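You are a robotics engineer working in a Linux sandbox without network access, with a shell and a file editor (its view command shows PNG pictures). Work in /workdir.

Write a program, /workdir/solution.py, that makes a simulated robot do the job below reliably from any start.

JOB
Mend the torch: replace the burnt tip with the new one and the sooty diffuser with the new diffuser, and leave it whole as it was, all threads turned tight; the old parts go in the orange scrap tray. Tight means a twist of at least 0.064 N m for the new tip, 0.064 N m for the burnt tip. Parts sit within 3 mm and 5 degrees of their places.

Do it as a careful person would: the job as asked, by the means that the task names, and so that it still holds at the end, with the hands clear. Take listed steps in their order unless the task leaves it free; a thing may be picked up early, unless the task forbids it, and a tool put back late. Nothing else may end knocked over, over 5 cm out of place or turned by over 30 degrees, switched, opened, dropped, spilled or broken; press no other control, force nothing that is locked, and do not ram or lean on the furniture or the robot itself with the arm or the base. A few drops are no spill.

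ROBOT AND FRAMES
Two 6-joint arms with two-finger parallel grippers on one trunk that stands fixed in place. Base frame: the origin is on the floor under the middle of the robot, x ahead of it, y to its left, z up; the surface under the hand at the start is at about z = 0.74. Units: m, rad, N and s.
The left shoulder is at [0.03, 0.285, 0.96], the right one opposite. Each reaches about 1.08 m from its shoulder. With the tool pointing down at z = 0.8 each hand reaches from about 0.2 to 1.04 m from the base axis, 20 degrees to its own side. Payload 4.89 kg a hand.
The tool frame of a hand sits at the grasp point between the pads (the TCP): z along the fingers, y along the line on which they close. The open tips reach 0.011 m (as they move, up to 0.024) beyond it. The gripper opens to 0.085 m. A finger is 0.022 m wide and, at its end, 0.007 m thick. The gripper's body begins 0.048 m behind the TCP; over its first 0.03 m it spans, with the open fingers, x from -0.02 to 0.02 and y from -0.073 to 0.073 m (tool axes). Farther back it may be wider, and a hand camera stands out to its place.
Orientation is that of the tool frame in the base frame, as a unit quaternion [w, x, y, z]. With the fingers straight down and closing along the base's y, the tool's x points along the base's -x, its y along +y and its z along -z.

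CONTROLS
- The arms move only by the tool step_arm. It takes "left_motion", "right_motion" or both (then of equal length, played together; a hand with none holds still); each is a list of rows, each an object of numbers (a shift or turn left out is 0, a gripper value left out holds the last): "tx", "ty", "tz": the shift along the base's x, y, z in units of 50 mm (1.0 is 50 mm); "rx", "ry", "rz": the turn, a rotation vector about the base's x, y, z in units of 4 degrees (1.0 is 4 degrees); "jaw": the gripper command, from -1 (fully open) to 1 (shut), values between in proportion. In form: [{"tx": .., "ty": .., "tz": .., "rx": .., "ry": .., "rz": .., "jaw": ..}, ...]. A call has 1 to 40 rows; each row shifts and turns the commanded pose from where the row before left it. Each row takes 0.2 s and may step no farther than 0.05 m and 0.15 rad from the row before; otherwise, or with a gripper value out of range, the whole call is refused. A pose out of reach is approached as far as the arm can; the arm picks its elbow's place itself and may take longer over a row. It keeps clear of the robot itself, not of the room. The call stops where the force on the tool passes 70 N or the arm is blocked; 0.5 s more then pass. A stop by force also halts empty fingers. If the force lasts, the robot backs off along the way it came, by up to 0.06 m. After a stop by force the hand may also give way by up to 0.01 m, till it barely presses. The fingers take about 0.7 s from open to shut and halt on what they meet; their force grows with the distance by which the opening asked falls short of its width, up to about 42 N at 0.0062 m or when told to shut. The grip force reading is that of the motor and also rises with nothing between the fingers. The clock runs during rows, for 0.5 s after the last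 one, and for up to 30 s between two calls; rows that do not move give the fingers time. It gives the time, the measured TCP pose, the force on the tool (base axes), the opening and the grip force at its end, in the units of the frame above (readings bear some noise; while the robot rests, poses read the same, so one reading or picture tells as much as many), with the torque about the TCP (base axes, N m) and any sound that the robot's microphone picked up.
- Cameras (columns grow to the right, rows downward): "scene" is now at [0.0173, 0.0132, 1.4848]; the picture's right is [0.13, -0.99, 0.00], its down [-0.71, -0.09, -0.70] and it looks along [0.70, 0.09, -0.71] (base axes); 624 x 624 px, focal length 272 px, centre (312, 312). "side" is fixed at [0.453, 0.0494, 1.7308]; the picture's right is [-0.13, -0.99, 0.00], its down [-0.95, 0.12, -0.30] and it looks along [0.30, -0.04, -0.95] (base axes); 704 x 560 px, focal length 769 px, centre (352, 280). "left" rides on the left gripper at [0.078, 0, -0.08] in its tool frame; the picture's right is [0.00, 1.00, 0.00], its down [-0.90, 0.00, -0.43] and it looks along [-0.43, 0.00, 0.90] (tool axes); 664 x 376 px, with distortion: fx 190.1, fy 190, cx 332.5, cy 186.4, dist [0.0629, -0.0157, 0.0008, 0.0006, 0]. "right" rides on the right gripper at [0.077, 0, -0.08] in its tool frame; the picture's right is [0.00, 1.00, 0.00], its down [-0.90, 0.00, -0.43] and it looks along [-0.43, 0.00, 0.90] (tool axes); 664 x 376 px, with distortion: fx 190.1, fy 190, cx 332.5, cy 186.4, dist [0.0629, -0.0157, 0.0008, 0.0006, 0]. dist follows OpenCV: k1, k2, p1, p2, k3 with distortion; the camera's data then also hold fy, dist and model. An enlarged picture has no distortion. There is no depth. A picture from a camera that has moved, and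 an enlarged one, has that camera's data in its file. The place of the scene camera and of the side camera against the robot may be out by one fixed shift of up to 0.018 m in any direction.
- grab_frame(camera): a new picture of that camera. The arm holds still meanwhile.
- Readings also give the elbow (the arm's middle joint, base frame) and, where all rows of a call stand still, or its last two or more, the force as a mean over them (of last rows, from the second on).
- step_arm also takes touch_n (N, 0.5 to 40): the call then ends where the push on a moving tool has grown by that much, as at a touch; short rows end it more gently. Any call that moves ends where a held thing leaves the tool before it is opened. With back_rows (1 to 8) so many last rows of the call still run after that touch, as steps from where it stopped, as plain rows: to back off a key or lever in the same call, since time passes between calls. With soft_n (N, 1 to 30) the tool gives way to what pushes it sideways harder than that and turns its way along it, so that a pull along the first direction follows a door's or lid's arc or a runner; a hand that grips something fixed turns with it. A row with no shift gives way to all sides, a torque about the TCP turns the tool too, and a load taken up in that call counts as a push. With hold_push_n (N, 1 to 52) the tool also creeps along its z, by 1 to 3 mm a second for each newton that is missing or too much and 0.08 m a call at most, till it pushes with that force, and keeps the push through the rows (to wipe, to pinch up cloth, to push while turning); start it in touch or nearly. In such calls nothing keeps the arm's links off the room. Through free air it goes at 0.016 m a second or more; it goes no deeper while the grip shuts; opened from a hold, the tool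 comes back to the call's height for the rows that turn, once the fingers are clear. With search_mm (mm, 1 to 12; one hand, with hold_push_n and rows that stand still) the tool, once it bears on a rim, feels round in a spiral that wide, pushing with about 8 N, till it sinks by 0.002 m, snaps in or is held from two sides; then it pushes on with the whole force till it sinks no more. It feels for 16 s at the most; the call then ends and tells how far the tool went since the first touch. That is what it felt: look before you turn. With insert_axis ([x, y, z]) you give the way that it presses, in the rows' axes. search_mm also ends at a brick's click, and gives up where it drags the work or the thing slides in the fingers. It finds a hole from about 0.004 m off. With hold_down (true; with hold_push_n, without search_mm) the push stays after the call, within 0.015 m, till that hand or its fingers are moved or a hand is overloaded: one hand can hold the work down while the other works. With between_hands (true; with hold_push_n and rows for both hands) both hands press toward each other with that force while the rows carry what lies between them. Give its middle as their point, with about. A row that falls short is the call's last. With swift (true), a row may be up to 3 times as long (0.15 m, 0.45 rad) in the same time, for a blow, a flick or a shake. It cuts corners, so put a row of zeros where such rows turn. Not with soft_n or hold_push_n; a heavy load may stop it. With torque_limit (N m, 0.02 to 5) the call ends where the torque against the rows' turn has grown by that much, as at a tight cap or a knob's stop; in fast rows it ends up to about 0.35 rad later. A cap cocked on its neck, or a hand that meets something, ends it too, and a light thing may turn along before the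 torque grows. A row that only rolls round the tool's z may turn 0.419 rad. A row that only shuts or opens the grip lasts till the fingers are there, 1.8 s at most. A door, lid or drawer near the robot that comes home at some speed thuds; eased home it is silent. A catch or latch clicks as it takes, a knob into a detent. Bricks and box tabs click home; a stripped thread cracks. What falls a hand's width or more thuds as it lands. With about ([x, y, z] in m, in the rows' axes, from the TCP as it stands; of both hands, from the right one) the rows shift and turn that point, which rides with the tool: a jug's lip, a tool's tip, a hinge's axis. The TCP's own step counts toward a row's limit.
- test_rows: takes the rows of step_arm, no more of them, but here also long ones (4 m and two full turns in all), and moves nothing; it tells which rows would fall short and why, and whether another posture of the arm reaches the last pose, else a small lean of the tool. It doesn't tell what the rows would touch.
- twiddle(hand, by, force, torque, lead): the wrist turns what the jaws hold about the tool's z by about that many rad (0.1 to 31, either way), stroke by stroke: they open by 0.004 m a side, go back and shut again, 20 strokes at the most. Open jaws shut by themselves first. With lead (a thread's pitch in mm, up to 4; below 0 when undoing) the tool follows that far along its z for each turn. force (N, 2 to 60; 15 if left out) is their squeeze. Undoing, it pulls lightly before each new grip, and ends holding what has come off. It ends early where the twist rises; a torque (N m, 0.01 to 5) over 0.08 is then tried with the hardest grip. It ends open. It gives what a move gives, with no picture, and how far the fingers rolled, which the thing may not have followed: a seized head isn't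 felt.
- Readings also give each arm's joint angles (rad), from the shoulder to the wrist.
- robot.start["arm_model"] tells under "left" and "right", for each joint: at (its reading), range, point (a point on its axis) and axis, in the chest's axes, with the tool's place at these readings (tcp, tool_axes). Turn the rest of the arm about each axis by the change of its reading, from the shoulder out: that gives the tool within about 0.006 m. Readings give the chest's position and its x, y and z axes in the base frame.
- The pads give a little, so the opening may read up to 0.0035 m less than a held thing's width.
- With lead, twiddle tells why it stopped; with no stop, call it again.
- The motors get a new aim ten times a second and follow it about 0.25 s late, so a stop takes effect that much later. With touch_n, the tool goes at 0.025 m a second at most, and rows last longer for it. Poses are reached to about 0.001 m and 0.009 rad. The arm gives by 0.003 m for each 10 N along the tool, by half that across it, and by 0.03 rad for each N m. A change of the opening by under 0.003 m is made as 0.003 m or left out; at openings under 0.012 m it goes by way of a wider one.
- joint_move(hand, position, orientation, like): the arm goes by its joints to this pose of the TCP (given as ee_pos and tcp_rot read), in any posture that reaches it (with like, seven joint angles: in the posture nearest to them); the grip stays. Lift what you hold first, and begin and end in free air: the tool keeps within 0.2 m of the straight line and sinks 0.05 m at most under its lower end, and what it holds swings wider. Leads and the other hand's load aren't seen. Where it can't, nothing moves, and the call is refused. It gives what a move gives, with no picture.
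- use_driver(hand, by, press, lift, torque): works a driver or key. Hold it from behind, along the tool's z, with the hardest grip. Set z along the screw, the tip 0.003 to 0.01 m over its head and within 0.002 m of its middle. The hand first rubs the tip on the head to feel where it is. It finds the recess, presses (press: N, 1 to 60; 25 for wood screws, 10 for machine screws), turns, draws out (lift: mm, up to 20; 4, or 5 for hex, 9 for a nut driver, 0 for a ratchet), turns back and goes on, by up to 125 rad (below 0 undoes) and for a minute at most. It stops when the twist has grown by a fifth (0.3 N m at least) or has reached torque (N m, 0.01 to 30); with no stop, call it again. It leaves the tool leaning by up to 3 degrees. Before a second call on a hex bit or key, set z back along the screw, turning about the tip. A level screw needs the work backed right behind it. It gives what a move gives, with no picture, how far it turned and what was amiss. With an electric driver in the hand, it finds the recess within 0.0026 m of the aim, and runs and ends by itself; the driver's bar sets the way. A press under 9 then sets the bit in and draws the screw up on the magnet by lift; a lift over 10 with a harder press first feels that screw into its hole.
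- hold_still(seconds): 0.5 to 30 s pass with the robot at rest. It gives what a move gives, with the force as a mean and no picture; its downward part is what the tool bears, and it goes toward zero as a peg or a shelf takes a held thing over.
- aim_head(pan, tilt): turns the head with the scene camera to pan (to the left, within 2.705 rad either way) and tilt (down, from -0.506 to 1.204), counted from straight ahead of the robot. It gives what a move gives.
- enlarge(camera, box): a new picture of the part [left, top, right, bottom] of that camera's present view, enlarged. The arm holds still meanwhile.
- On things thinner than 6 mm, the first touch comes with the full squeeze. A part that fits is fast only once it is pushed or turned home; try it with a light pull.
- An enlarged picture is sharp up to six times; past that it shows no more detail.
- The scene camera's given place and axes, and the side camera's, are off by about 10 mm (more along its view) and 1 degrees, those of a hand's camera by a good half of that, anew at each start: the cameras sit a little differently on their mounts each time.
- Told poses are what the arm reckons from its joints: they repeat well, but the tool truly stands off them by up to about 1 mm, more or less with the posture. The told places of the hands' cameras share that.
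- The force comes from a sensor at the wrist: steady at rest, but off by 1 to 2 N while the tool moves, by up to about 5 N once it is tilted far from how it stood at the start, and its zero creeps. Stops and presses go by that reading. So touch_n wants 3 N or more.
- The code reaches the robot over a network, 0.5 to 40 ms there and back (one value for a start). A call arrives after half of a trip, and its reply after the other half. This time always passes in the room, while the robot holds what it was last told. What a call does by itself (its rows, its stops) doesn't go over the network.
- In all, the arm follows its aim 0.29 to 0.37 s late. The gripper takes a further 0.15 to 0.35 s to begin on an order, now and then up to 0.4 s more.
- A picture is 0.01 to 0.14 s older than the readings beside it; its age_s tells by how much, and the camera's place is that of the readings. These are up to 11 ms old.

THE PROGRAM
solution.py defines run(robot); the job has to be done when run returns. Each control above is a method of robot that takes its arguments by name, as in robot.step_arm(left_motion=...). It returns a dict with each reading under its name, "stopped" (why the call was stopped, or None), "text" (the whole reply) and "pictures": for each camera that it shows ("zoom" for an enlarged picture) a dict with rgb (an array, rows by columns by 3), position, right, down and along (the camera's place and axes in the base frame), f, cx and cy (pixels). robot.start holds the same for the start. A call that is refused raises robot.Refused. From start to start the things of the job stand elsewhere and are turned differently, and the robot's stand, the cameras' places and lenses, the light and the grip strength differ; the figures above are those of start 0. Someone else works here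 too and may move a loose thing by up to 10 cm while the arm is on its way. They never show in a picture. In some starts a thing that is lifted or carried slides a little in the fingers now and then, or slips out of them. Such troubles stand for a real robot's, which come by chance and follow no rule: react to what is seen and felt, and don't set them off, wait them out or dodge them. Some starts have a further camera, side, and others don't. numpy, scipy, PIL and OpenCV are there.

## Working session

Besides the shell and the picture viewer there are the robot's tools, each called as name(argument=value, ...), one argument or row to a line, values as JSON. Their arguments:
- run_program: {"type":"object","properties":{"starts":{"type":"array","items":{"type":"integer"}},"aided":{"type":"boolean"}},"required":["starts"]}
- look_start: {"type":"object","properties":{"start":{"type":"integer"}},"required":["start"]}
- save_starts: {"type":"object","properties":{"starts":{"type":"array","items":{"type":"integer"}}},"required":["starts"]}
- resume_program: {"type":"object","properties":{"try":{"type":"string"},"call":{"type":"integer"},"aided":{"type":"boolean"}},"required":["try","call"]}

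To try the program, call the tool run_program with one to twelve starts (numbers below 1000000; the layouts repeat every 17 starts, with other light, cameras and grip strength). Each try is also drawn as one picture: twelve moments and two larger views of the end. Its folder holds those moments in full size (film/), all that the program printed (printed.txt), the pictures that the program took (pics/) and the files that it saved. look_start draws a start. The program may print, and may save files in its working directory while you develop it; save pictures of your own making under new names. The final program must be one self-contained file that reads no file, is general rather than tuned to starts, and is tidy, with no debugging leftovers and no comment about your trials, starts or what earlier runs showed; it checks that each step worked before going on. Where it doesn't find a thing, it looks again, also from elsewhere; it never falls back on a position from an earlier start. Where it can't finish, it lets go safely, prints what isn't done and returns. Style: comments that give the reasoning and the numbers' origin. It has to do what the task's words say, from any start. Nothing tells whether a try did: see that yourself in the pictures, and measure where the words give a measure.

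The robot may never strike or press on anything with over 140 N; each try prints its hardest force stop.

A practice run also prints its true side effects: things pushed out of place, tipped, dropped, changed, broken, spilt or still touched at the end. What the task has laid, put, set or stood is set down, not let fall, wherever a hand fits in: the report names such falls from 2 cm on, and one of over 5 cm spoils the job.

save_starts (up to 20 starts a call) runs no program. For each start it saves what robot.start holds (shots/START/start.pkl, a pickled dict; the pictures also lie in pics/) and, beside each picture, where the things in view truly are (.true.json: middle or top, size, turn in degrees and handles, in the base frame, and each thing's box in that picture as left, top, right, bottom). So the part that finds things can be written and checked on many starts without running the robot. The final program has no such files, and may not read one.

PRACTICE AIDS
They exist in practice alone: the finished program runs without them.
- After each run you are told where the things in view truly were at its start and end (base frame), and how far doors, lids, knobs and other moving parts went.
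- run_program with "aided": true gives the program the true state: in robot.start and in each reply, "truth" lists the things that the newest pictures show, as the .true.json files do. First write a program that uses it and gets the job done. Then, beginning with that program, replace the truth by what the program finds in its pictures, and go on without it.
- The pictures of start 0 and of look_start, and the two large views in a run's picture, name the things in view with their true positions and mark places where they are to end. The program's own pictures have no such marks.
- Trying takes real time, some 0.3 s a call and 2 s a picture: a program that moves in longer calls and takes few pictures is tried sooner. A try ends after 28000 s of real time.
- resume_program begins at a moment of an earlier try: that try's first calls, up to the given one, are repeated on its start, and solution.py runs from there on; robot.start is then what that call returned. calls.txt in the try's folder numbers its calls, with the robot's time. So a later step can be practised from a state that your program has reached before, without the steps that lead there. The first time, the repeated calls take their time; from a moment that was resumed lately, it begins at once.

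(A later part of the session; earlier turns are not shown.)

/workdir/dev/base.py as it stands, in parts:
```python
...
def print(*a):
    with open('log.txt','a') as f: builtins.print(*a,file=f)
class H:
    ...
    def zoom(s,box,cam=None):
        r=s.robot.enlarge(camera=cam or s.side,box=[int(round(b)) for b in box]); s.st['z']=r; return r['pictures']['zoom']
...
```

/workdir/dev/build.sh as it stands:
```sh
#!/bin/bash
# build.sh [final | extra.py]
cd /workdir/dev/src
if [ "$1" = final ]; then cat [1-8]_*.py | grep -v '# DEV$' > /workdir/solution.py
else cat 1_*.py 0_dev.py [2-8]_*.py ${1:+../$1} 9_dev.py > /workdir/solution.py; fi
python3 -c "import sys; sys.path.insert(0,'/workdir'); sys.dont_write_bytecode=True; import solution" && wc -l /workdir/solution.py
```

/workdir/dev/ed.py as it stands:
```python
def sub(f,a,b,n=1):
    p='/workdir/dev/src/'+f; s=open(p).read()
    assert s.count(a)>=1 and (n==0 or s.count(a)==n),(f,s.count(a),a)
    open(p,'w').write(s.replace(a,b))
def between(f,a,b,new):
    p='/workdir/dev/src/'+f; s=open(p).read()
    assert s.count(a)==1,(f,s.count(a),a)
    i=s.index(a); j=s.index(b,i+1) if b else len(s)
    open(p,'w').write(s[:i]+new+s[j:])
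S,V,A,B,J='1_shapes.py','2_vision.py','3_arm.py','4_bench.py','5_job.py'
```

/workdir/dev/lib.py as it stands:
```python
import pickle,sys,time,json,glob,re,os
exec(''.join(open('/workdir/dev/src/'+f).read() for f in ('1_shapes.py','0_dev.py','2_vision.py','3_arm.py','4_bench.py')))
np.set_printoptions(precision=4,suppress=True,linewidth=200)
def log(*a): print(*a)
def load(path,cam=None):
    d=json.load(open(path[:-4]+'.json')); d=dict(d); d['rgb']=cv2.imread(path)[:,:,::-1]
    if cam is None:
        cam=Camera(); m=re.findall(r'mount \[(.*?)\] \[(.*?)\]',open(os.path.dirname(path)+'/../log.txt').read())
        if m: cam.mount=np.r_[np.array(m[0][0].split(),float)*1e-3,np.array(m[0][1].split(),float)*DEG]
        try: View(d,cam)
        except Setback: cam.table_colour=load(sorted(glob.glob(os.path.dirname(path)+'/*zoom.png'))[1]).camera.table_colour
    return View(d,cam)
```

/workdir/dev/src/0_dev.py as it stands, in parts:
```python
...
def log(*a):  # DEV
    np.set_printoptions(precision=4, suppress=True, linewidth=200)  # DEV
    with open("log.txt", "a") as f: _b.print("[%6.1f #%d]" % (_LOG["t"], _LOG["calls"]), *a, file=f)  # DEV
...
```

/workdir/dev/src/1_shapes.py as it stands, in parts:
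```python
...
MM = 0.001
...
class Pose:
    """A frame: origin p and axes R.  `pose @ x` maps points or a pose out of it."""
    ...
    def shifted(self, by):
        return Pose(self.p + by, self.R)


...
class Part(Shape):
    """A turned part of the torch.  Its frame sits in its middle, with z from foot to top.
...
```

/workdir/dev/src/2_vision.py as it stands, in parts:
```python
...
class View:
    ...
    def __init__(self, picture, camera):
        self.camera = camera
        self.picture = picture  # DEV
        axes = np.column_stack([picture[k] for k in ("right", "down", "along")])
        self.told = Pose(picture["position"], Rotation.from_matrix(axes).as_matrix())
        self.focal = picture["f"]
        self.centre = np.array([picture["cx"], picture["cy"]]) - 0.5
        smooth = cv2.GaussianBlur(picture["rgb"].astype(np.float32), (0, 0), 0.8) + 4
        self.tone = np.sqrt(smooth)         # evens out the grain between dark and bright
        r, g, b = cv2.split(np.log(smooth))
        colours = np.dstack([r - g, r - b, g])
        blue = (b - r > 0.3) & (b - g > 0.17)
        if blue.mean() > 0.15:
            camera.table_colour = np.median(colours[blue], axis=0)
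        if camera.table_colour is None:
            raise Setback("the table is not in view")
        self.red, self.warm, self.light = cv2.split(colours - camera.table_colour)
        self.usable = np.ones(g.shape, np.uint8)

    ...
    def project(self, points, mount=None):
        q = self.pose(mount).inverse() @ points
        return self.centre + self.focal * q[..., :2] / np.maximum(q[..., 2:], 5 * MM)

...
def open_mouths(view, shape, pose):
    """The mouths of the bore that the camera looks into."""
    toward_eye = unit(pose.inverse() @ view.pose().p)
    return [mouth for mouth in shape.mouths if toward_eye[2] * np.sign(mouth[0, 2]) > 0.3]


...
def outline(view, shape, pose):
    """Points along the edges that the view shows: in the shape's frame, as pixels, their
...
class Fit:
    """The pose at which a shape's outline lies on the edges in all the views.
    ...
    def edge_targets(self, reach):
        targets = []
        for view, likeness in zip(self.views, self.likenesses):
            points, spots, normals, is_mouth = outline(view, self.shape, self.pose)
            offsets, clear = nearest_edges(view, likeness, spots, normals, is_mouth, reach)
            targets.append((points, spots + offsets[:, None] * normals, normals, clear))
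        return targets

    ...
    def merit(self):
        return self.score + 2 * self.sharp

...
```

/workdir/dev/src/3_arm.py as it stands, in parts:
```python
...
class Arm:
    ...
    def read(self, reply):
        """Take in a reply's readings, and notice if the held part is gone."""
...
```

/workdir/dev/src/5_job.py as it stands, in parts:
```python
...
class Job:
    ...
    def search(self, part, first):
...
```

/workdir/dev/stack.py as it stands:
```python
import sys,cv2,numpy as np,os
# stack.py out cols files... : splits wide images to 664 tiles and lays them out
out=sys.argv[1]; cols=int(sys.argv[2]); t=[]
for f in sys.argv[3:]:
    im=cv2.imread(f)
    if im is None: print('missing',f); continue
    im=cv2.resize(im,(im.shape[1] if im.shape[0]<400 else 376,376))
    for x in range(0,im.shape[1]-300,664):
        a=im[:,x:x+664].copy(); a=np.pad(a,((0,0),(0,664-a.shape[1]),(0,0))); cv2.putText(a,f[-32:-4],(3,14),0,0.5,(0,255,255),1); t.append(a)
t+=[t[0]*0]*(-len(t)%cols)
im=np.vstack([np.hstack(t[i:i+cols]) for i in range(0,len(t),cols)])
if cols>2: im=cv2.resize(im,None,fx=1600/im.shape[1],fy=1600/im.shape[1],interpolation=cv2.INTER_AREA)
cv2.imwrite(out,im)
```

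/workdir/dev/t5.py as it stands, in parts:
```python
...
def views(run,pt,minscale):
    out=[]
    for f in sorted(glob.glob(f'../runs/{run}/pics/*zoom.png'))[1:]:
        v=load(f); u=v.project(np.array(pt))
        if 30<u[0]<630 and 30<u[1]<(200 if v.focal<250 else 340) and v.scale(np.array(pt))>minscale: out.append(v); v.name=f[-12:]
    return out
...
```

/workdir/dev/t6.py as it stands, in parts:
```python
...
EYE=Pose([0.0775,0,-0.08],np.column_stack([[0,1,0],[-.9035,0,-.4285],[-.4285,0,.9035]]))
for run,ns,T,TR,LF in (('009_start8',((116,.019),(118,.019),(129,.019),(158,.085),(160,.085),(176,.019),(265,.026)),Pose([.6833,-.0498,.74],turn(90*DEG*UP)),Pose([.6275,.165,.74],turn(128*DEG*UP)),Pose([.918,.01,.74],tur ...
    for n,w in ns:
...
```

```bash
cd /workdir
cd runs; for s in 0 13; do echo == $s; grep -E 'OFFSET|AIM|INSERT|SEARCHED|fail|PRESSED|PROOF|SETBACK|felt|feel|sank|went|HOME' 010_start$s/log.txt | sed -E 's/([0-9]\.[0-9])[0-9]{2,}/\1/g; s/ +/ /g' | cut -c1-330; done
```

```text
== 0
[ 331.5 #108] HOME? new diffuser [ -17.5 -212.4 -101. ]
[ 331.5 #108] OFFSET new diffuser (1, 0, 0)
[ 353.7 #123] AIM [ 0.7 0.0 -0.0]
[ 355.6 #124] INSERT new diffuser raised 20.7 [ 0.3 -0.0 ]
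[ 363.4 #125] . r [ 0.7 -0.0 0.8] yaw 21 tilt 0.8 err [ -1.4 -1.2 -20.7] 0.8 w 19.5 F [-3. -1.2 5. ] Tz 0.02 q7 -0.00 the right tool went since the first touch: [-0.0, -0.0, 0.0] | stopped in row 10 (right hand): it sank and bears again, or is held from two sides; the commanded pose is now the measured one
[ 363.4 #125] SEARCHED new diffuser raised 0.0 [ 0.0 -0.7]
[ 366.8 #126] OFFSET new diffuser (0, -1.5, 0)
[ 373.3 #132] AIM [-0.1 -2.0 0.2]
[ 379.0 #133] INSERT new diffuser raised 0.1 [-0.0 -0.8]
[ 382.5 #134] OFFSET new diffuser (-2.5, 0, 0)
[ 388.9 #140] AIM [-2.5 0.5 0.6]
[ 390.7 #141] INSERT new diffuser raised 24.0 [-2.5 0.7]
[ 397.6 #142] . r [ 0.7 -0.0 0.8] yaw 21 tilt 1.1 err [ 1.6 -1.1 -23.7] 1.2 w 18.9 F [-0.4 0.4 5.4] Tz 0.03 q7 -0.00 the right tool went since the first touch: [0.0, -0.0, -0.0] | stopped in row 10 (right hand): it sank and bears again, or is held from two sides; the commanded pose is now the measured one
[ 397.6 #142] SEARCHED new diffuser raised 0.3 [-0.1 -0.5]
[ 407.5 #149] AIM [ 0.7 -0.8 -0.0]
[ 413.1 #150] INSERT new diffuser raised 0.1 [ 0.1 -0.3]
[ 419.0 #155] HOME? new diffuser [ 0.0 -0.2 0.9]
[ 427.5 #159] SETBACK the right arm was held up on its way
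[ 441.4 #167] HOME? new tip [ -50.4 -59.91 -116. ]
[ 441.4 #167] OFFSET new tip (1, 0, 0)
[ 463.9 #182] AIM [0.3 0.7 0.0]
[ 465.8 #183] INSERT new tip raised 7.5 [0.3 0.3]
[ 467.8 #184] OFFSET new tip (0, -1.5, 0)
[ 470.5 #187] AIM [-0.1 -1.6 -0.0]
[ 472.5 #188] INSERT new tip raised 5.7 [ 0.0 -0.4]
[ 474.8 #189] OFFSET new tip (-2.5, 0, 0)
[ 481.1 #195] AIM [-2.0 0.3 0.1]
[ 482.9 #196] INSERT new tip raised 8.1 [-1.7 0.2]
[ 489.8 #197] . r [ 0.7 -0.0 0.8 ] yaw 21 tilt -0.3 err [ 2.2 -1.1 -3.9] 0.6 w 12.0 F [ 0.6 -0.3 7.2] Tz 0.04 q7 0.01 the right tool went since the first touch: [0.0, -0.0, -0.0] | stopped in row 10 (right hand): it sank and bears again, or is held from two sides; the commanded pose is now the measured one
[ 489.8 #197] SEARCHED new tip raised 4.2 [ 0.1 -0.4]
[ 498.5 #204] AIM [-0.4 0.0 0.1]
[ 500.5 #205] INSERT new tip raised 4.5 [ 0.0 -0.1]
[ 625.2 #225] PROOF 0.01 [0.08 0.08 0.08 0.12 0.06 0.12 0.07 0.1 0.09 0.08 0.08 0.08 0.11 0.14]
[ 632.1 #230] HOME? new tip [ 0.0 -0.0 -0.1]
[ 639.6 #234] HOME? nozzle [-177.9 -67.3 -85. ]
[ 639.6 #234] OFFSET nozzle (1, 0, 0)
[ 658.4 #244] SETBACK the nozzle slipped out of the fingers
[ 671.6 #253] HOME? nozzle [-140.0 -96.9 -107.2]
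[ 671.6 #253] OFFSET nozzle (1, 0, 0)
[ 742.3 #285] AIM [ 1.4 -0.5 0.0]
[ 753.3 #287] INSERT nozzle raised 15.8 [ 1.4 -0.5]
[ 758.5 #288] . r [ 0.7 -0.0 0.8 ] yaw 21 tilt 0.3 err [ -1.6 1. -10.5] 0.4 w 27.3 F [0. 0.7 4.6] Tz 0.01 q7 0.00 the right tool went since the first touch: [-0.0, 0.0, -0.0] | stopped in row 10 (right hand): it sank and bears again, or is held from two sides; the commanded pose is now the measured one
[ 758.5 #288] SEARCHED nozzle raised 5.3 [-0.3 0.0]
[ 764.6 #289] OFFSET nozzle (0, -1.5, 0)
[ 771.2 #295] AIM [ 0.2 -1.7 -0.1]
[ 782.3 #297] INSERT nozzle raised 15.1 [ 0.0 -1.0]
[ 785.3 #298] . r [ 0.7 -0.0 0.8] yaw 21 tilt 0.8 err [ -0.2 0.3 -10.1] 0.9 w 27.3 F [-0.2 1.6 3. ] Tz 0.04 q7 -0.00 the right tool went since the first touch: [-0.0, -0.0, -0.0] | stopped in row 10 (right hand): it sank and bears again, or is held from two sides; the commanded pose is now the measured one
[ 785.3 #298] SEARCHED nozzle raised 5.0 [-0.4 -0.2]
[ 791.3 #299] OFFSET nozzle (-2.5, 0, 0)
[ 797.9 #305] AIM [-2.7 -0.0 0.4]
[ 804.4 #306] INSERT nozzle raised 37.9 [-3.0 0.0]
[ 811.8 #307] . r [ 0.7 -0.0 0.8] yaw 21 tilt 0.3 err [ 3.6 -0.1 -32.9] 1.3 w 27.3 F [-0.4 0.1 3.7] Tz 0.04 q7 -0.01 the right tool went since the first touch: [0.0, -0.0, -0.0] | stopped in row 10 (right hand): it sank and bears again, or is held from two sides; the commanded pose is now the measured one
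[ 811.8 #307] SEARCHED nozzle raised 5.0 [-0.2 0.0]
[ 820.8 #311] AIM [0.1 0.2 0.0]
[ 832.6 #313] INSERT nozzle raised 10.7 [-0.1 0.3]
[ 836.9 #314] PRESSED -0.0 popthudsnap
[ 843.4 #319] HOME? nozzle [ 0.0 -0.2 0.0]
== 13
[ 355.8 #119] HOME? new diffuser [-121.5 19.4 -101. ]
[ 355.8 #119] OFFSET new diffuser (1, 0, 0)
[ 372.3 #130] AIM [1.1 0.2 0.0]
[ 375.8 #131] INSERT new diffuser raised 12.8 [0.5 0.5]
[ 381.0 #132] . r [ 0.7 -0.0 0.8] yaw 21 tilt 0.5 err [ -1. 0.5 -13.2] 0.5 w 19.6 F [-1.1 -0.6 5.8] Tz 0.01 q7 0.00 the right tool went since the first touch: [-0.0, -0.0, -0.0] | stopped in row 10 (right hand): it sank and bears again, or is held from two sides; the commanded pose is now the measured one
[ 381.0 #132] SEARCHED new diffuser raised -0.3 [-0.0 0.2]
[ 384.6 #133] OFFSET new diffuser (0, -1.5, 0)
[ 388.7 #137] AIM [ 0.1 -1.6 -0.5]
[ 390.3 #138] INSERT new diffuser raised 24.0 [ 0.1 -1.8]
[ 396.4 #139] . r [ 0.7 -0.0 0.8] yaw 21 tilt 0.8 err [ -0.5 2.1 -23.9] 0.8 w 19.6 F [-0.6 -0.7 5.4] Tz 0.03 q7 -0.00 the right tool went since the first touch: [-0.0, 0.0, -0.0] | stopped in row 10 (right hand): it sank and bears again, or is held from two sides; the commanded pose is now the measured one
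[ 396.4 #139] SEARCHED new diffuser raised 0.1 [-0.3 0.5]
[ 399.9 #140] OFFSET new diffuser (-2.5, 0, 0)
[ 406.4 #146] AIM [-2.8 -0.0 -0.7 ]
[ 408.2 #147] INSERT new diffuser raised 23.3 [-2.5 -0.0]
[ 414.8 #148] . r [ 0.7 -0.0 0.8] yaw 21 tilt 0.5 err [ 2.9 0.7 -23.8] 0.5 w 19.6 F [-1.2 -0.4 5.6] Tz 0.01 q7 -0.00 the right tool went since the first touch: [0.0, 0.0, -0.0] | stopped in row 10 (right hand): it sank and bears again, or is held from two sides; the commanded pose is now the measured one
[ 414.8 #148] SEARCHED new diffuser raised -0.4 [-0.2 0.2]
[ 423.7 #154] AIM [-0.2 -0.2 -0.3 ]
[ 427.3 #155] INSERT new diffuser raised 12.6 [-0.1 0.1]
[ 430.9 #156] . r [0.7 0.0 0.8] yaw 21 tilt 0.2 err [ -0.1 1.8 -12.7] 0.2 w 19.1 F [-1.1 -0.9 5. ] Tz 0.0 q7 0.00 the right tool went since the first touch: [-0.0, 0.0, -0.0] | stopped in row 10 (right hand): it sank and bears again, or is held from two sides; the commanded pose is now the measured one
[ 430.9 #156] SEARCHED new diffuser raised -0.0 [-0.2 1.3]
[ 436.9 #161] HOME? new diffuser [-1.0 0.2 2.0]
[ 436.9 #161] SETBACK the new diffuser is not home
[ 440.7 #165] HOME? new diffuser [-1.1 0.3 2.0]
[ 440.7 #165] OFFSET new diffuser (1, 0, 0)
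[ 457.2 #176] AIM [ 1.1 -0.1 0.3]
[ 459.3 #177] INSERT new diffuser raised 20.5 [ 0.2 -0.0 ]
[ 465.8 #178] . r [0.7 0.0 0.8] yaw 21 tilt 0.2 err [ -1.2 1.1 -20.7] 0.8 w 19.1 F [-2.5 0.1 5.8] Tz 0.02 q7 0.01 the right tool went since the first touch: [-0.0, 0.0, -0.0] | stopped in row 10 (right hand): it sank and bears again, or is held from two sides; the commanded pose is now the measured one
[ 465.8 #178] SEARCHED new diffuser raised -0.1 [0.0 0.5]
[ 469.2 #179] OFFSET new diffuser (0, -1.5, 0)
[ 475.7 #185] AIM [-0.7 -1.3 -0.5]
[ 477.5 #186] INSERT new diffuser raised 23.2 [-0.5 -1.3]
[ 483.6 #187] . r [ 0.7 -0.0 0.8] yaw 21 tilt -0.2 err [ 1.6 1.8 -11. ] 0.3 w 19.1 F [-1.8 -0.6 6.6] Tz 0.03 q7 -0.00 the right tool went since the first touch: [0.0, 0.0, -0.0] | stopped in row 10 (right hand): it sank and bears again, or is held from two sides; the commanded pose is now the measured one
[ 483.6 #187] SEARCHED new diffuser raised 12.2 [0.4 0.2]
[ 483.6 #187] fail the new diffuser does not go on
[ 486.4 #188] OFFSET new diffuser (-2.5, 0, 0)
[ 493.1 #194] AIM [-3.3 -0.3 0.4]
[ 494.9 #195] INSERT new diffuser raised 23.1 [-2.9 -0.2]
[ 502.8 #196] . r [ 0.7 -0.0 0.8] yaw 21 tilt 0.0 err [ 2.7 -0. -24.1] 0.2 w 19.1 F [-1.1 -0.4 6.1] Tz 0.03 q7 -0.00 the right tool went since the first touch: [0.0, 0.0, -0.0] | stopped in row 10 (right hand): it sank and bears again, or is held from two sides; the commanded pose is now the measured one
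[ 502.8 #196] SEARCHED new diffuser raised -0.8 [-0.2 0.3]
[ 511.8 #202] AIM [-0.0 -0.1 -0.1]
[ 517.7 #203] INSERT new diffuser raised -0.0 [-0.0 -0.0]
[ 523.7 #208] HOME? new diffuser [-0.0 0.0 0.1]
[ 531.4 #212] HOME? new tip [-185.3 -141.6 -116. ]
[ 531.4 #212] OFFSET new tip (1, 0, 0)
[ 551.0 #224] AIM [ 0.2 -0.0 -0.0]
[ 553.0 #225] INSERT new tip raised 6.8 [0.3 0.5]
[ 555.2 #226] OFFSET new tip (0, -1.5, 0)
[ 561.9 #232] AIM [ 0.1 -2.0 0.1]
[ 563.7 #233] INSERT new tip raised 8.8 [ 0.2 -2.2]
[ 572.3 #234] . r [ 0.7 -0. 0.8] yaw 21 tilt -0.2 err [ 0.7 2.4 -4.1] 0.3 w 12.0 F [ 0.1 -1.2 7.5] Tz 0.02 q7 0.00 the right tool went since the first touch: [0.0, 0.0, -0.0] | stopped in row 10 (right hand): it sank and bears again, or is held from two sides; the commanded pose is now the measured one
[ 572.3 #234] SEARCHED new tip raised 4.7 [0.0 0.4]
[ 574.6 #235] OFFSET new tip (-2.5, 0, 0)
[ 579.9 #240] AIM [-2.6 -0.0 0.3]
[ 581.8 #241] INSERT new tip raised 8.2 [-2.5 0.1 ]
[ 590.5 #242] . r [0.7 0.0 0.8] yaw 21 tilt -0.8 err [ 3.2 0.9 -3.8] 0.8 w 12.0 F [-0.9 -0.4 7.4] Tz 0.01 q7 -0.00 the right tool went since the first touch: [0.0, 0.0, -0.0] | stopped in row 10 (right hand): it sank and bears again, or is held from two sides; the commanded pose is now the measured one
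[ 590.5 #242] SEARCHED new tip raised 4.4 [0.0 0.5]
[ 599.3 #249] AIM [ 0.4 -0.4 -0.0]
[ 602.1 #250] INSERT new tip raised 4.3 [-0.2 0.6]
[ 730.8 #271] PROOF 0.0 [0.0 0.0 0.0 0.0 0.0 0.0 0.0 0.0 0.0 0.0 0.0 0.0 0.0 0.0 0.0]
[ 737.4 #276] HOME? new tip [-0.0 0.0 0.1]
[ 744.9 #280] HOME? nozzle [-176.6 -67.9 -85. ]
[ 744.9 #280] OFFSET nozzle (1, 0, 0)
[ 768.6 #293] AIM [ 0.5 -0.5 0.2]
[ 780.5 #295] INSERT nozzle raised 10.4 [0.0 0.3]
[ 786.1 #296] OFFSET nozzle (0, -1.5, 0)
[ 792.8 #302] AIM [-0.0 -2.1 -0.3]
[ 799.6 #303] INSERT nozzle raised 37.9 [ 0.8 -2.1]
[ 806.9 #304] . r [0.7 0.0 0.8] yaw 21 tilt -0.9 err [ 0.7 2.5 -33.3] 1.0 w 26.9 F [-1. -0.1 4. ] Tz 0.03 q7 0.00 the right tool went since the first touch: [0.0, 0.0, -0.0] | stopped in row 10 (right hand): it sank and bears again, or is held from two sides; the commanded pose is now the measured one
[ 806.9 #304] SEARCHED nozzle raised 4.6 [0.0 0.1]
[ 812.9 #305] OFFSET nozzle (-2.5, 0, 0)
[ 819.6 #311] AIM [-2.0 -0.0 -0.9]
[ 826.3 #312] INSERT nozzle raised 37.7 [-1.6 0.0]
[ 833.8 #313] . r [0.7 0.0 0.8] yaw 21 tilt -1.6 err [ 2.8 0.8 -33. ] 1.6 w 26.9 F [-0.9 -0.4 4.3] Tz 0.03 q7 0.01 the right tool went since the first touch: [0.0, 0.0, -0.0] | stopped in row 10 (right hand): it sank and bears again, or is held from two sides; the commanded pose is now the measured one
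[ 833.8 #313] SEARCHED nozzle raised 4.7 [0.0 0.2]
[ 840.9 #315] SETBACK the right arm was held up on its way
[ 842.1 #316] OFFSET nozzle (1, 0, 0)
[ 848.8 #322] AIM [ 1.4 0.3 -0.0]
[ 860.2 #324] INSERT nozzle raised 13.0 [0.6 0.3]
[ 865.6 #325] OFFSET nozzle (0, -1.5, 0)
[ 872.3 #331] AIM [-0.2 -1.4 0.0]
[ 879.2 #332] INSERT nozzle raised 37.5 [ 0.3 -1.4]
[ 884.9 #333] . r [ 0.7 -0.0 0.8] yaw 21 tilt -0.3 err [ 0.5 2. -32.8] 0.4 w 26.9 F [-1.1 0. 3.1] Tz 0.0 q7 0.00 the right tool went since the first touch: [0.0, 0.0, -0.0] | stopped in row 10 (right hand): it sank and bears again, or is held from two sides; the commanded pose is now the measured one
[ 884.9 #333] SEARCHED nozzle raised 4.7 [0.2 0.3]
[ 891.0 #334] OFFSET nozzle (-2.5, 0, 0)
[ 893.9 #337] AIM [-2.5 -0.0 -0.1]
[ 900.7 #338] INSERT nozzle raised 37.8 [-2.3 -0.0]
[ 908.5 #339] . r [ 0.7 -0.0 0.8] yaw 21 tilt -0.2 err [ 3.1 -0.6 -33. ] 1.1 w 26.9 F [-1.1 0. 4.1] Tz 0.0 q7 -0.01 the right tool went since the first touch: [0.0, -0.0, -0.0] | stopped in row 10 (right hand): it sank and bears again, or is held from two sides; the commanded pose is now the measured one
[ 908.5 #339] SEARCHED nozzle raised 4.8 [0.2 0.0]
[ 921.2 #346] AIM [-0.4 0.0 0.2]
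[ 933.2 #348] INSERT nozzle raised 10.0 [0.0 0.3 ]
[ 937.4 #349] PRESSED -0.3 popsnap
[ 943.8 #354] HOME? nozzle [ 0.3 -0.3 -0.2]
```

```bash
cd /workdir/runs; nproc; cat > ../dev/lg <<'E'
#!/bin/bash
# lg run from to : log lines for calls
awk -F'[#\\]]' -v a=$2 -v b=$3 '$2>=a && $2<=b' /workdir/runs/$1/log.txt | grep -v '] locate' | sed -E 's/([0-9]\.[0-9]{4})[0-9]+/\1/g; s/ +/ /g; s/\[ /[/g; s/; the commanded pose is now the measured one//' | cut -c1-${4:-210}
E
chmod +x ../dev/lg; grep -h PROOF 010*/log.txt; grep -h 'fingers rolled' 010*/log.txt | sed -E 's/.*(w [0-9.]+).*(q7.*)/\1 \2/'; ../dev/lg 010_start0 157 160; ../dev/lg 010_start13 314 315;  ../dev/lg 010_start13 156 161; grep -h -E 'GRASP|PUT' 010_start{13,16,0}/log.txt | cut -c1-120
```

```text
2
[ 625.2 #225] PROOF 0.01 [0.08 0.08 0.08 0.12 0.06 0.12 0.07 0.1  0.09 0.08 0.08 0.08 0.11 0.14]
[ 730.8 #271] PROOF 0.0033333333333333335 [0.077 0.087 0.067 0.087 0.087 0.077 0.057 0.067 0.077 0.087 0.087 0.057 0.037 0.057 0.097]
[ 707.8 #235] PROOF -0.023333333333333334 [0.113]
[ 625.9 #210] PROOF 0.006666666666666667 [0.083 0.103 0.103]
w 18.3 q7 -2.61 fingers rolled: -15.184 | strokes: 6
w 12.0 q7 -2.61 fingers rolled: -12.566 | strokes: 5 | stopped: it has come off its thread and is still held
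w 18.9 q7 2.62 fingers rolled: 18.326 | strokes: 7
w 18.3 q7 0.05 fingers rolled: 6.702 | strokes: 5 | stopped: the twist at the wrist rose to the torque asked for
w 17.7 q7 -2.62 fingers rolled: -15.184 | strokes: 6
w 12.0 q7 -2.61 fingers rolled: -12.566 | strokes: 5 | stopped: it has come off its thread and is still held
w 18.4 q7 2.61 fingers rolled: 18.326 | strokes: 7
w 18.4 q7 0.05 fingers rolled: 6.772 | strokes: 5 | stopped: the twist at the wrist rose to the torque asked for
w 18.4 q7 -2.61 fingers rolled: -15.184 | strokes: 6
w 12.0 q7 -2.61 fingers rolled: -12.566 | strokes: 5 | stopped: it has come off its thread and is still held
w 18.4 q7 2.62 fingers rolled: 18.326 | strokes: 7
w 18.4 q7 0.14 fingers rolled: 6.72 | strokes: 5 | stopped: the twist at the wrist rose to the torque asked for
w 18.4 q7 -2.61 fingers rolled: -15.184 | strokes: 6
w 12.1 q7 -2.60 fingers rolled: -12.566 | strokes: 5 | stopped: it has come off its thread and is still held
w 18.4 q7 2.62 fingers rolled: 18.326 | strokes: 7
w 17.7 q7 0.06 fingers rolled: 6.772 | strokes: 5 | stopped: the twist at the wrist rose to the torque asked for
[426.5 #158] . r [0.6703 -0.0998 0.8446] yaw 33 tilt 1.4 err [0.8 0.3 -0.1] 1.6 w 85.2 F [0.1 0.6 -0.6] Tz 0.02 q7 -0.29 
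[427.5 #159] . r [0.6703 -0.0998 0.8446] yaw 33 tilt 1.4 err [0. 0. 0.] 0.0 w 85.2 F [0.1 0.5 -0.6] Tz 0.02 q7 -0.29 
[427.5 #159] SETBACK the right arm was held up on its way
[428.4 #160] . r [0.6703 -0.0998 0.8446] yaw 33 tilt 1.4 err [0. 0. 0.] 0.0 w 85.2 F [0.1 0.5 -0.6] Tz 0.02 q7 -0.29 
[839.8 #314] . r [0.7856 0.0005 0.953 ] yaw 21 tilt -1.6 err [0.5 -0.1 -0.7] 1.6 w 26.9 F [-0.6 0.1 -1.4] Tz 0.01 q7 0.01 
[840.9 #315] . r [0.7856 0.0005 0.953 ] yaw 21 tilt -1.6 err [0. 0. 0.] 0.0 w 26.9 F [-0.6 0.1 -1.4] Tz 0.0 q7 0.01 
[840.9 #315] SETBACK the right arm was held up on its way
[430.9 #156] . r [0.7838 0.0005 0.8705] yaw 21 tilt 0.2 err [-0.1 1.8 -12.7] 0.2 w 19.1 F [-1.1 -0.9 5. ] Tz 0.0 q7 0.00 the right tool went since the first touch: [-0.0001, 0.0011, -0.0129] | stopped in row 10
[430.9 #156] SEARCHED new diffuser raised -0.0524 [-0.2015 1.3124]
[432.1 #157] . r [0.7838 0.0005 0.8705] yaw 21 tilt 0.2 err [0. 0. 0.] 0.2 w 29.2 F [-0.6 -0.6 0.1] Tz 0.01 q7 0.00 
[433.8 #158] . r [0.784 0.0003 0.8983] yaw 21 tilt 0.2 err [0.2 -0.2 -0.2] 0.2 w 29.2 F [-0.8 -0.2 -0.4] Tz 0.0 q7 0.00 
[433.8 #158] FIND new diffuser [0.7834 0.0013 0.8521]
[435.2 #159] . r [0.7836 -0.0003 0.95 ] yaw 21 tilt 0.2 err [-0.1 -0.3 -0.2] 0.2 w 29.2 F [-0.4 -0.3 -0.2] Tz 0.0 q7 0.00 
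[436.9 #160] . r [0.7836 -0.0003 0.95 ] yaw 21 tilt 0.2 err [-0.1 -0.3 -0.2] 0.2 w 85.1 F [-0.2 -0.1 -0.6] Tz 0.0 q7 0.00 
[436.9 #161] straight 0.93 0.63 askew 0.95 0.84 [0.2703 1.0672 2.0671] [-0.0041 0.021 0.9998]
[436.9 #161] FIT 18 ontorch new diffuser [0.7826 0.0003 0.8543] axis [-0.021 -0.004 1. ] score 0.95 sharp 0.84 moved [0.3 1.1 2.1] [-1.2 -0.2 0. ] vs truth [-1.4 0.3 2.3]
[436.9 #161] HOME? new diffuser [-1.0643 0.2816 2.0671]
[436.9 #161] SETBACK the new diffuser is not home
[ 118.4 #56] PUT nozzle [ 0.6057 -0.068   0.7866] [20.9128 -0.0207]
[ 281.8 #77] PUT burnt tip [0.7934 0.211  0.7791] [32.748 15.   ]
[ 324.2 #102] PUT sooty diffuser [0.7906 0.1703 0.7761] [45.8123 15.    ]
[ 355.8 #119] GRASP new diffuser [0.6621 0.0195 0.7704] [25.7675  0.    ] 0.019600000000000003 0.02
[ 531.4 #212] GRASP new tip [ 0.5983 -0.1416  0.7756] [29.57  0.  ] 0.012 0.02
[ 744.9 #280] GRASP nozzle [ 0.607 -0.068  0.786] [20.8715  0.    ] 0.0274 0.02
[ 129.8 #55] PUT nozzle [ 0.5066 -0.14    0.7858] [17.3722  0.0396]
[ 295.7 #76] PUT burnt tip [0.6233 0.2348 0.7794] [40.3757 -0.0313]
[ 336.7 #98] PUT sooty diffuser [0.6045 0.1991 0.7743] [39.3205  0.0598]
[ 369.0 #115] GRASP new diffuser [ 0.5292 -0.0576  0.77  ] [24.6344  0.    ] 0.019600000000000003 0.02
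[ 464.3 #163] GRASP new tip [ 0.7277 -0.0358  0.7872] [ -9.9225 -15.    ] 0.012 0.02
[ 486.5 #174] PUT new tip [ 0.5107 -0.0631  0.777 ] [ 24.9065 -14.9861]
[ 508.8 #185] GRASP new tip [ 0.507  -0.0659  0.7752] [24.812  0.   ] 0.012 0.02
[ 721.9 #244] GRASP nozzle [ 0.5066 -0.1419  0.7856] [17.1714  0.    ] 0.0274 0.02
[  98.0 #47] PUT nozzle [ 0.6053 -0.0673  0.7865] [20.9622  0.0206]
[ 258.2 #68] PUT burnt tip [0.6457 0.2549 0.7784] [40.4092  0.8085]
[ 299.4 #91] PUT sooty diffuser [0.6606 0.2178 0.7739] [37.9117  0.    ]
[ 331.5 #108] GRASP new diffuser [ 0.7652 -0.2118  0.7699] [5.9237 0.    ] 0.019600000000000003 0.02
[ 441.4 #167] GRASP new tip [ 0.7324 -0.0593  0.7751] [18.0815  0.    ] 0.012 0.02
[ 639.6 #234] GRASP nozzle [ 0.6048 -0.0667  0.7855] [21.0308  0.    ] 0.0274 0.02
[ 671.6 #253] GRASP nozzle [ 0.6456 -0.0993  0.7695] [133.7253  30.    ] 0.0274 0.02
[ 692.9 #261] PUT nozzle [ 0.5902 -0.0548  0.7801] [ 51.7982 -60.0791]
[ 719.6 #272] GRASP nozzle [ 0.5794 -0.0668  0.7855] [21.8752  0.    ] 0.0274 0.02
```

```bash
cd /workdir/runs; cat > ../dev/stats.py <<'E'
import sys,re,glob,collections,numpy as np
D=collections.defaultdict(list)
for pat in sys.argv[1:]:
  for f in glob.glob(f'/workdir/runs/{pat}*/log.txt'):
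    for l in open(f):
        m=re.search(r'FIT (\d+) (\w+) ([a-z ]+) \[.*score (-?[\d.]+) sharp ([\d.]+)',l)
        if m: D[m[2],m[3]].append((float(m[4]),float(m[5]),f.split('/')[-2].replace('_start',':')+'/'+m[1]))
for k,v in sorted(D.items()):
    a=np.array([x[:2] for x in v]); v.sort(key=lambda x:x[0]+2*x[1])
    print(*k,len(v),'med %.2f %.2f'%tuple(np.median(a,0)),'worst',' '.join('%.2f,%.2f@%s'%x for x in v[:4]))
E
python3 ../dev/stats.py 010; grep -h INHAND 010*/log.txt | sed -E 's/.*INHAND ([a-z ]+) exp.*foot diff/\1/; s/([0-9]\.[0-9])[0-9]+/\1/g; s/ +/ /g' | tr '\n' ';'
```

```text
cal nozzle 4 med 0.60 0.83 worst 0.55,0.83@010:5/1 0.58,0.83@010:13/1 0.63,0.81@010:0/1 0.67,0.86@010:16/1
cal2 nozzle 4 med 0.60 0.83 worst 0.55,0.83@010:5/2 0.63,0.81@010:0/2 0.58,0.84@010:13/2 0.67,0.86@010:16/2
hover new diffuser 4 med 0.82 0.90 worst 0.76,0.90@010:16/12 0.79,0.91@010:13/13 0.86,0.90@010:5/12 0.88,0.89@010:0/12
hover new tip 5 med 0.93 0.97 worst 0.94,0.91@010:16/19 0.93,0.96@010:5/19 0.93,0.97@010:13/26 0.93,0.97@010:16/21
hover nozzle 6 med 0.81 0.93 worst 0.80,0.92@010:16/28 0.78,0.93@010:0/28 0.79,0.93@010:0/30 0.81,0.93@010:0/26
inhand new diffuser 20 med 0.46 0.74 worst 0.22,0.74@010:0/16 0.26,0.76@010:0/15 0.33,0.74@010:0/13 0.32,0.76@010:0/14
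inhand new tip 16 med 0.87 0.58 worst 0.87,0.51@010:16/25 0.87,0.56@010:16/24 0.86,0.57@010:5/20 0.88,0.56@010:16/23
inhand nozzle 19 med 0.87 0.86 worst 0.83,0.53@010:16/29 0.83,0.54@010:16/30 0.83,0.55@010:16/31 0.83,0.57@010:16/32
locate burnt tip 4 med 0.84 0.88 worst 0.67,0.84@010:13/9 0.85,0.87@010:5/8 0.84,0.88@010:16/8 0.85,0.88@010:0/8
locate new diffuser 8 med 0.66 0.87 worst 0.67,0.78@010:5/11 0.59,0.87@010:16/11 0.64,0.86@010:16/5 0.64,0.87@010:13/6
locate new tip 10 med 0.92 0.87 worst 0.54,0.39@010:13/4 0.84,0.79@010:16/4 0.90,0.82@010:16/18 0.91,0.85@010:16/20
locate nozzle 6 med 0.89 0.89 worst 0.93,0.84@010:0/27 0.88,0.89@010:0/29 0.89,0.89@010:13/32 0.90,0.89@010:16/27
locate sooty diffuser 4 med 0.42 0.79 worst 0.39,0.78@010:16/10 0.38,0.80@010:5/10 0.44,0.78@010:0/10 0.51,0.82@010:13/11
ontorch burnt tip 4 med 0.69 0.88 worst 0.71,0.79@010:16/7 0.69,0.87@010:0/7 0.68,0.88@010:5/7 0.68,0.88@010:13/8
ontorch new diffuser 6 med 0.94 0.75 worst 0.94,0.71@010:16/17 0.93,0.72@010:5/17 0.89,0.75@010:0/17 0.94,0.75@010:13/24
ontorch new tip 4 med 0.92 0.83 worst 0.92,0.82@010:16/26 0.93,0.82@010:0/24 0.90,0.84@010:5/24 0.91,0.86@010:13/31
ontorch nozzle 8 med 0.88 0.91 worst 0.87,0.78@010:0/35 0.89,0.87@010:0/6 0.88,0.88@010:13/7 0.88,0.91@010:16/33
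ontorch sooty diffuser 4 med 0.75 0.68 worst 0.75,0.67@010:16/9 0.77,0.67@010:0/9 0.75,0.69@010:13/10 0.75,0.70@010:5/9
plate plate 4 med 0.84 0.69 worst 0.81,0.68@010:0/3 0.83,0.69@010:16/3 0.86,0.69@010:5/3 0.86,0.70@010:13/3
new diffuser [0.0 0.7 0.0];new diffuser [ 0.0 -0.2 0.0 ];new diffuser [ 0.0 0.1 -0.1];new diffuser [ 0.0 -0.0 -1.6];new tip [-0.1 0.7 1.5];new tip [-0.0 -0.0 0.6];new tip [-0.0 -0.0 0.1 ];new tip [-0.0 0.1 -0.0];nozzle [-0.0 1.0 -0.0 ];nozzle [-0.0 -0.0 0.0];nozzle [-0.0 0.0 0.0];nozzle [ 0.0 0.2 -0.0];new diffuser [0.0 0.7 0.3];new diffuser [ 0.0 0.1 -0.3];new diffuser [ 0.0 -0.1 0.5];new diffuser [ 0.0 0.1 -0.2];new diffuser [0.0 0.6 2.3 ];new diffuser [0.0 0.1 0.3];new diffuser [ 0.0 -0.0 0.1];new diffuser [ 0.0 -0.2 -0.5];new tip [-0.0 0.7 0.5];new tip [-0.1 -0.1 -0.1];new tip [-0.0 -0.0 0.3];new tip [-0.0 0.0 0.1];nozzle [-0.0 0.2 0.1];nozzle [-0.0 -0.0 0.1];nozzle [-0.0 0.0 -0.1 ];nozzle [-0.0 0.0 0.2];nozzle [-0.0 -0.0 -0.0];nozzle [ 0.0 -0.2 -0.0];nozzle [-0.0 0.2 0.0];new diffuser [-0.0 -0.5 0.3];new diffuser [-0.0 -0.0 0.5];new diffuser [-0.0 0.4 0.1];new diffuser [-0.0 -0.3 -0.3];new tip [-0.0 -0.4 0.3];new tip [-0.0 -0.3 0.2];new tip [-0.0 0.3 0.0];new tip [-0.0 0.1 -0.2];nozzle [-0.0 -0.5 0.3];nozzle [-0.0 0.0 0.1];nozzle [0.0 0.2 0.0];nozzle [ 0.0 -0.1 0.2];new diffuser [ 0.0 -0.8 0.8];new diffuser [ 0.0 -0.0 0.3];new diffuser [ 0.0 -0.0 -0.3];new diffuser [ 0.0 -0.2 -0.1];new tip [-0.0 -0.2 0.1];new tip [0.0 0.1 0.3];new tip [-0.0 -0.1 0.0];new tip [-0.0 -0.0 -0.0];nozzle [ 0.0 -1.1 0.7];nozzle [ 0.0 0.4 -0.3 ];nozzle [-0.0 -0.2 0.0];nozzle [ 0.0 -0.0 -0.0 ];
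```

```bash
cd /workdir/dev; cat > t7.py <<'E'
exec(open('lib.py').read())
from scipy.optimize import least_squares
def views(run,pt,lo,hi):
    out=[]
    for f in sorted(glob.glob(f'../runs/{run}/pics/*zoom.png'))[1:]:
        d=json.load(open(f[:-4]+'.json'))
        if d['f']<400: continue
        q=(np.array(pt)-d['position']); z=q@d['along']; u=np.array([q@d['right'],q@d['down']])/z*d['f']+[d['cx'],d['cy']]
        if abs(u[0]-332)<60 and abs(u[1]-188)<70 and z>.125: out.append(load(f,out[0].camera if out else None))
    return out
def run(make,d,cases):
    d=np.array(d,float)
    for it in range(2):
        data=[]
        for r,pt in cases:
            P=make(d); vs=[v for v in views(r,pt,0,999) if Fit([v],P,Pose(pt),(.002,.002,0),reach=0).merit()>2.1 and v.pose().p[2]-pt[2]>.112]
            if len(vs)<2: continue
            F=Fit(vs,P,Pose(pt),.003,reach=0); data.append((vs,F.pose,F.edge_targets(4),F.sharp))
        def res(x):
            P=make(x[:len(d)]); out=[]
            for k,(vs,pose,T,_) in enumerate(data):
                pose=pose.shifted(x[len(d)+3*k:len(d)+3*k+3]*MM)
                for v,(pts,goals,n,cl) in zip(vs,T):
                    hulls=[cv2.convexHull(np.float32(v.project(pose@p))) for p in P.pieces]; mo=[cv2.convexHull(np.float32(v.project(pose@p))) for p in open_mouths(v,P,pose)]
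                    ism=outline(v,make(d),data[k][1])[3]
                    ism=np.resize(ism[::-1],len(goals))[::-1]
                    out+= [c*(cv2.pointPolygonTest(mo[0],tuple(g),True) if m else max(cv2.pointPolygonTest(h,tuple(g),True) for h in hulls)) for g,m,c in zip(goals[::2],ism[::2],cl[::2])]
            return np.r_[out,(x[:len(d)]-d)*1.]
        r=least_squares(lambda y:res(y-100),np.r_[d,np.zeros(3*len(data))]+100,loss='cauchy',diff_step=3e-4,max_nfev=8)
        print([(len(a[0]),round(float(a[3]),2)) for a in data]); d=r.x[:len(d)]; print(d.round(2))
dif=lambda d:Part('d','white',[[(0,d[0]-d[4]),(d[4],d[0]),(d[1]-d[3],d[0]),(d[1],d[0]-d[3])]],(d[2],d[2]),0,0,0,0)
run(dif,[9.8,22,6.8,.5,.5],[('010_start0',[.7652,-.2118,.751]),('010_start16',[.5292,-.0576,.751]),('010_start13',[.6621,.0195,.751]),('009_start8',[.6224,-.2302,.751])])
tip=lambda d:Part('t','copper',[[(0,d[0]),(2,d[1]),(d[2],d[1])],[(d[2],d[3]),(d[4],d[3]),(d[5],d[6])]],(),0,0,0,0)
run(tip,[3.2,3.8,9,6,27,37,3.45],[('010_start0',[.7324,-.0593,.7585]),('010_start16',[.507,-.0659,.7585]),('010_start13',[.5983,-.1416,.7585])])
noz=lambda d:Part('n','copper',[[(0,d[0]),(d[1],d[0]),(d[2],d[3])]],(11.2,d[4]),0,0,0,0)
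run(noz,[13.7,49,72,11.25,8.5],[('010_start0',[.7827,.0006,.861]),('010_start16',[.5066,-.1419,.776]),('010_start13',[.607,-.068,.776])])
E
python3 t7.py; cd ../runs; python3 ../dev/stack.py /tmp/a.png 2 010_start13/fit{18_ontorch,20_inhand,27_inhand}.jpg 010_start16/fit29_inhand.jpg
```

```text
[(5, 0.83), (5, 0.88), (5, 0.8), (5, 0.86)]
[109.84 121.77 106.8  100.01 100.74]
[]
[209.84 221.77 206.8  200.01 200.74]
[(6, 0.88), (3, 0.88), (5, 0.87)]
[104.04 103.8  106.74 105.9  124.69 134.78 103.45]
[]
[204.04 203.8  206.74 205.9  224.69 234.78 203.45]
[(6, 0.81), (3, 0.87), (3, 0.75)]
[113.63 149.44 172.08 111.2  108.41]
[]
[213.63 249.44 272.08 211.2  208.41]
```

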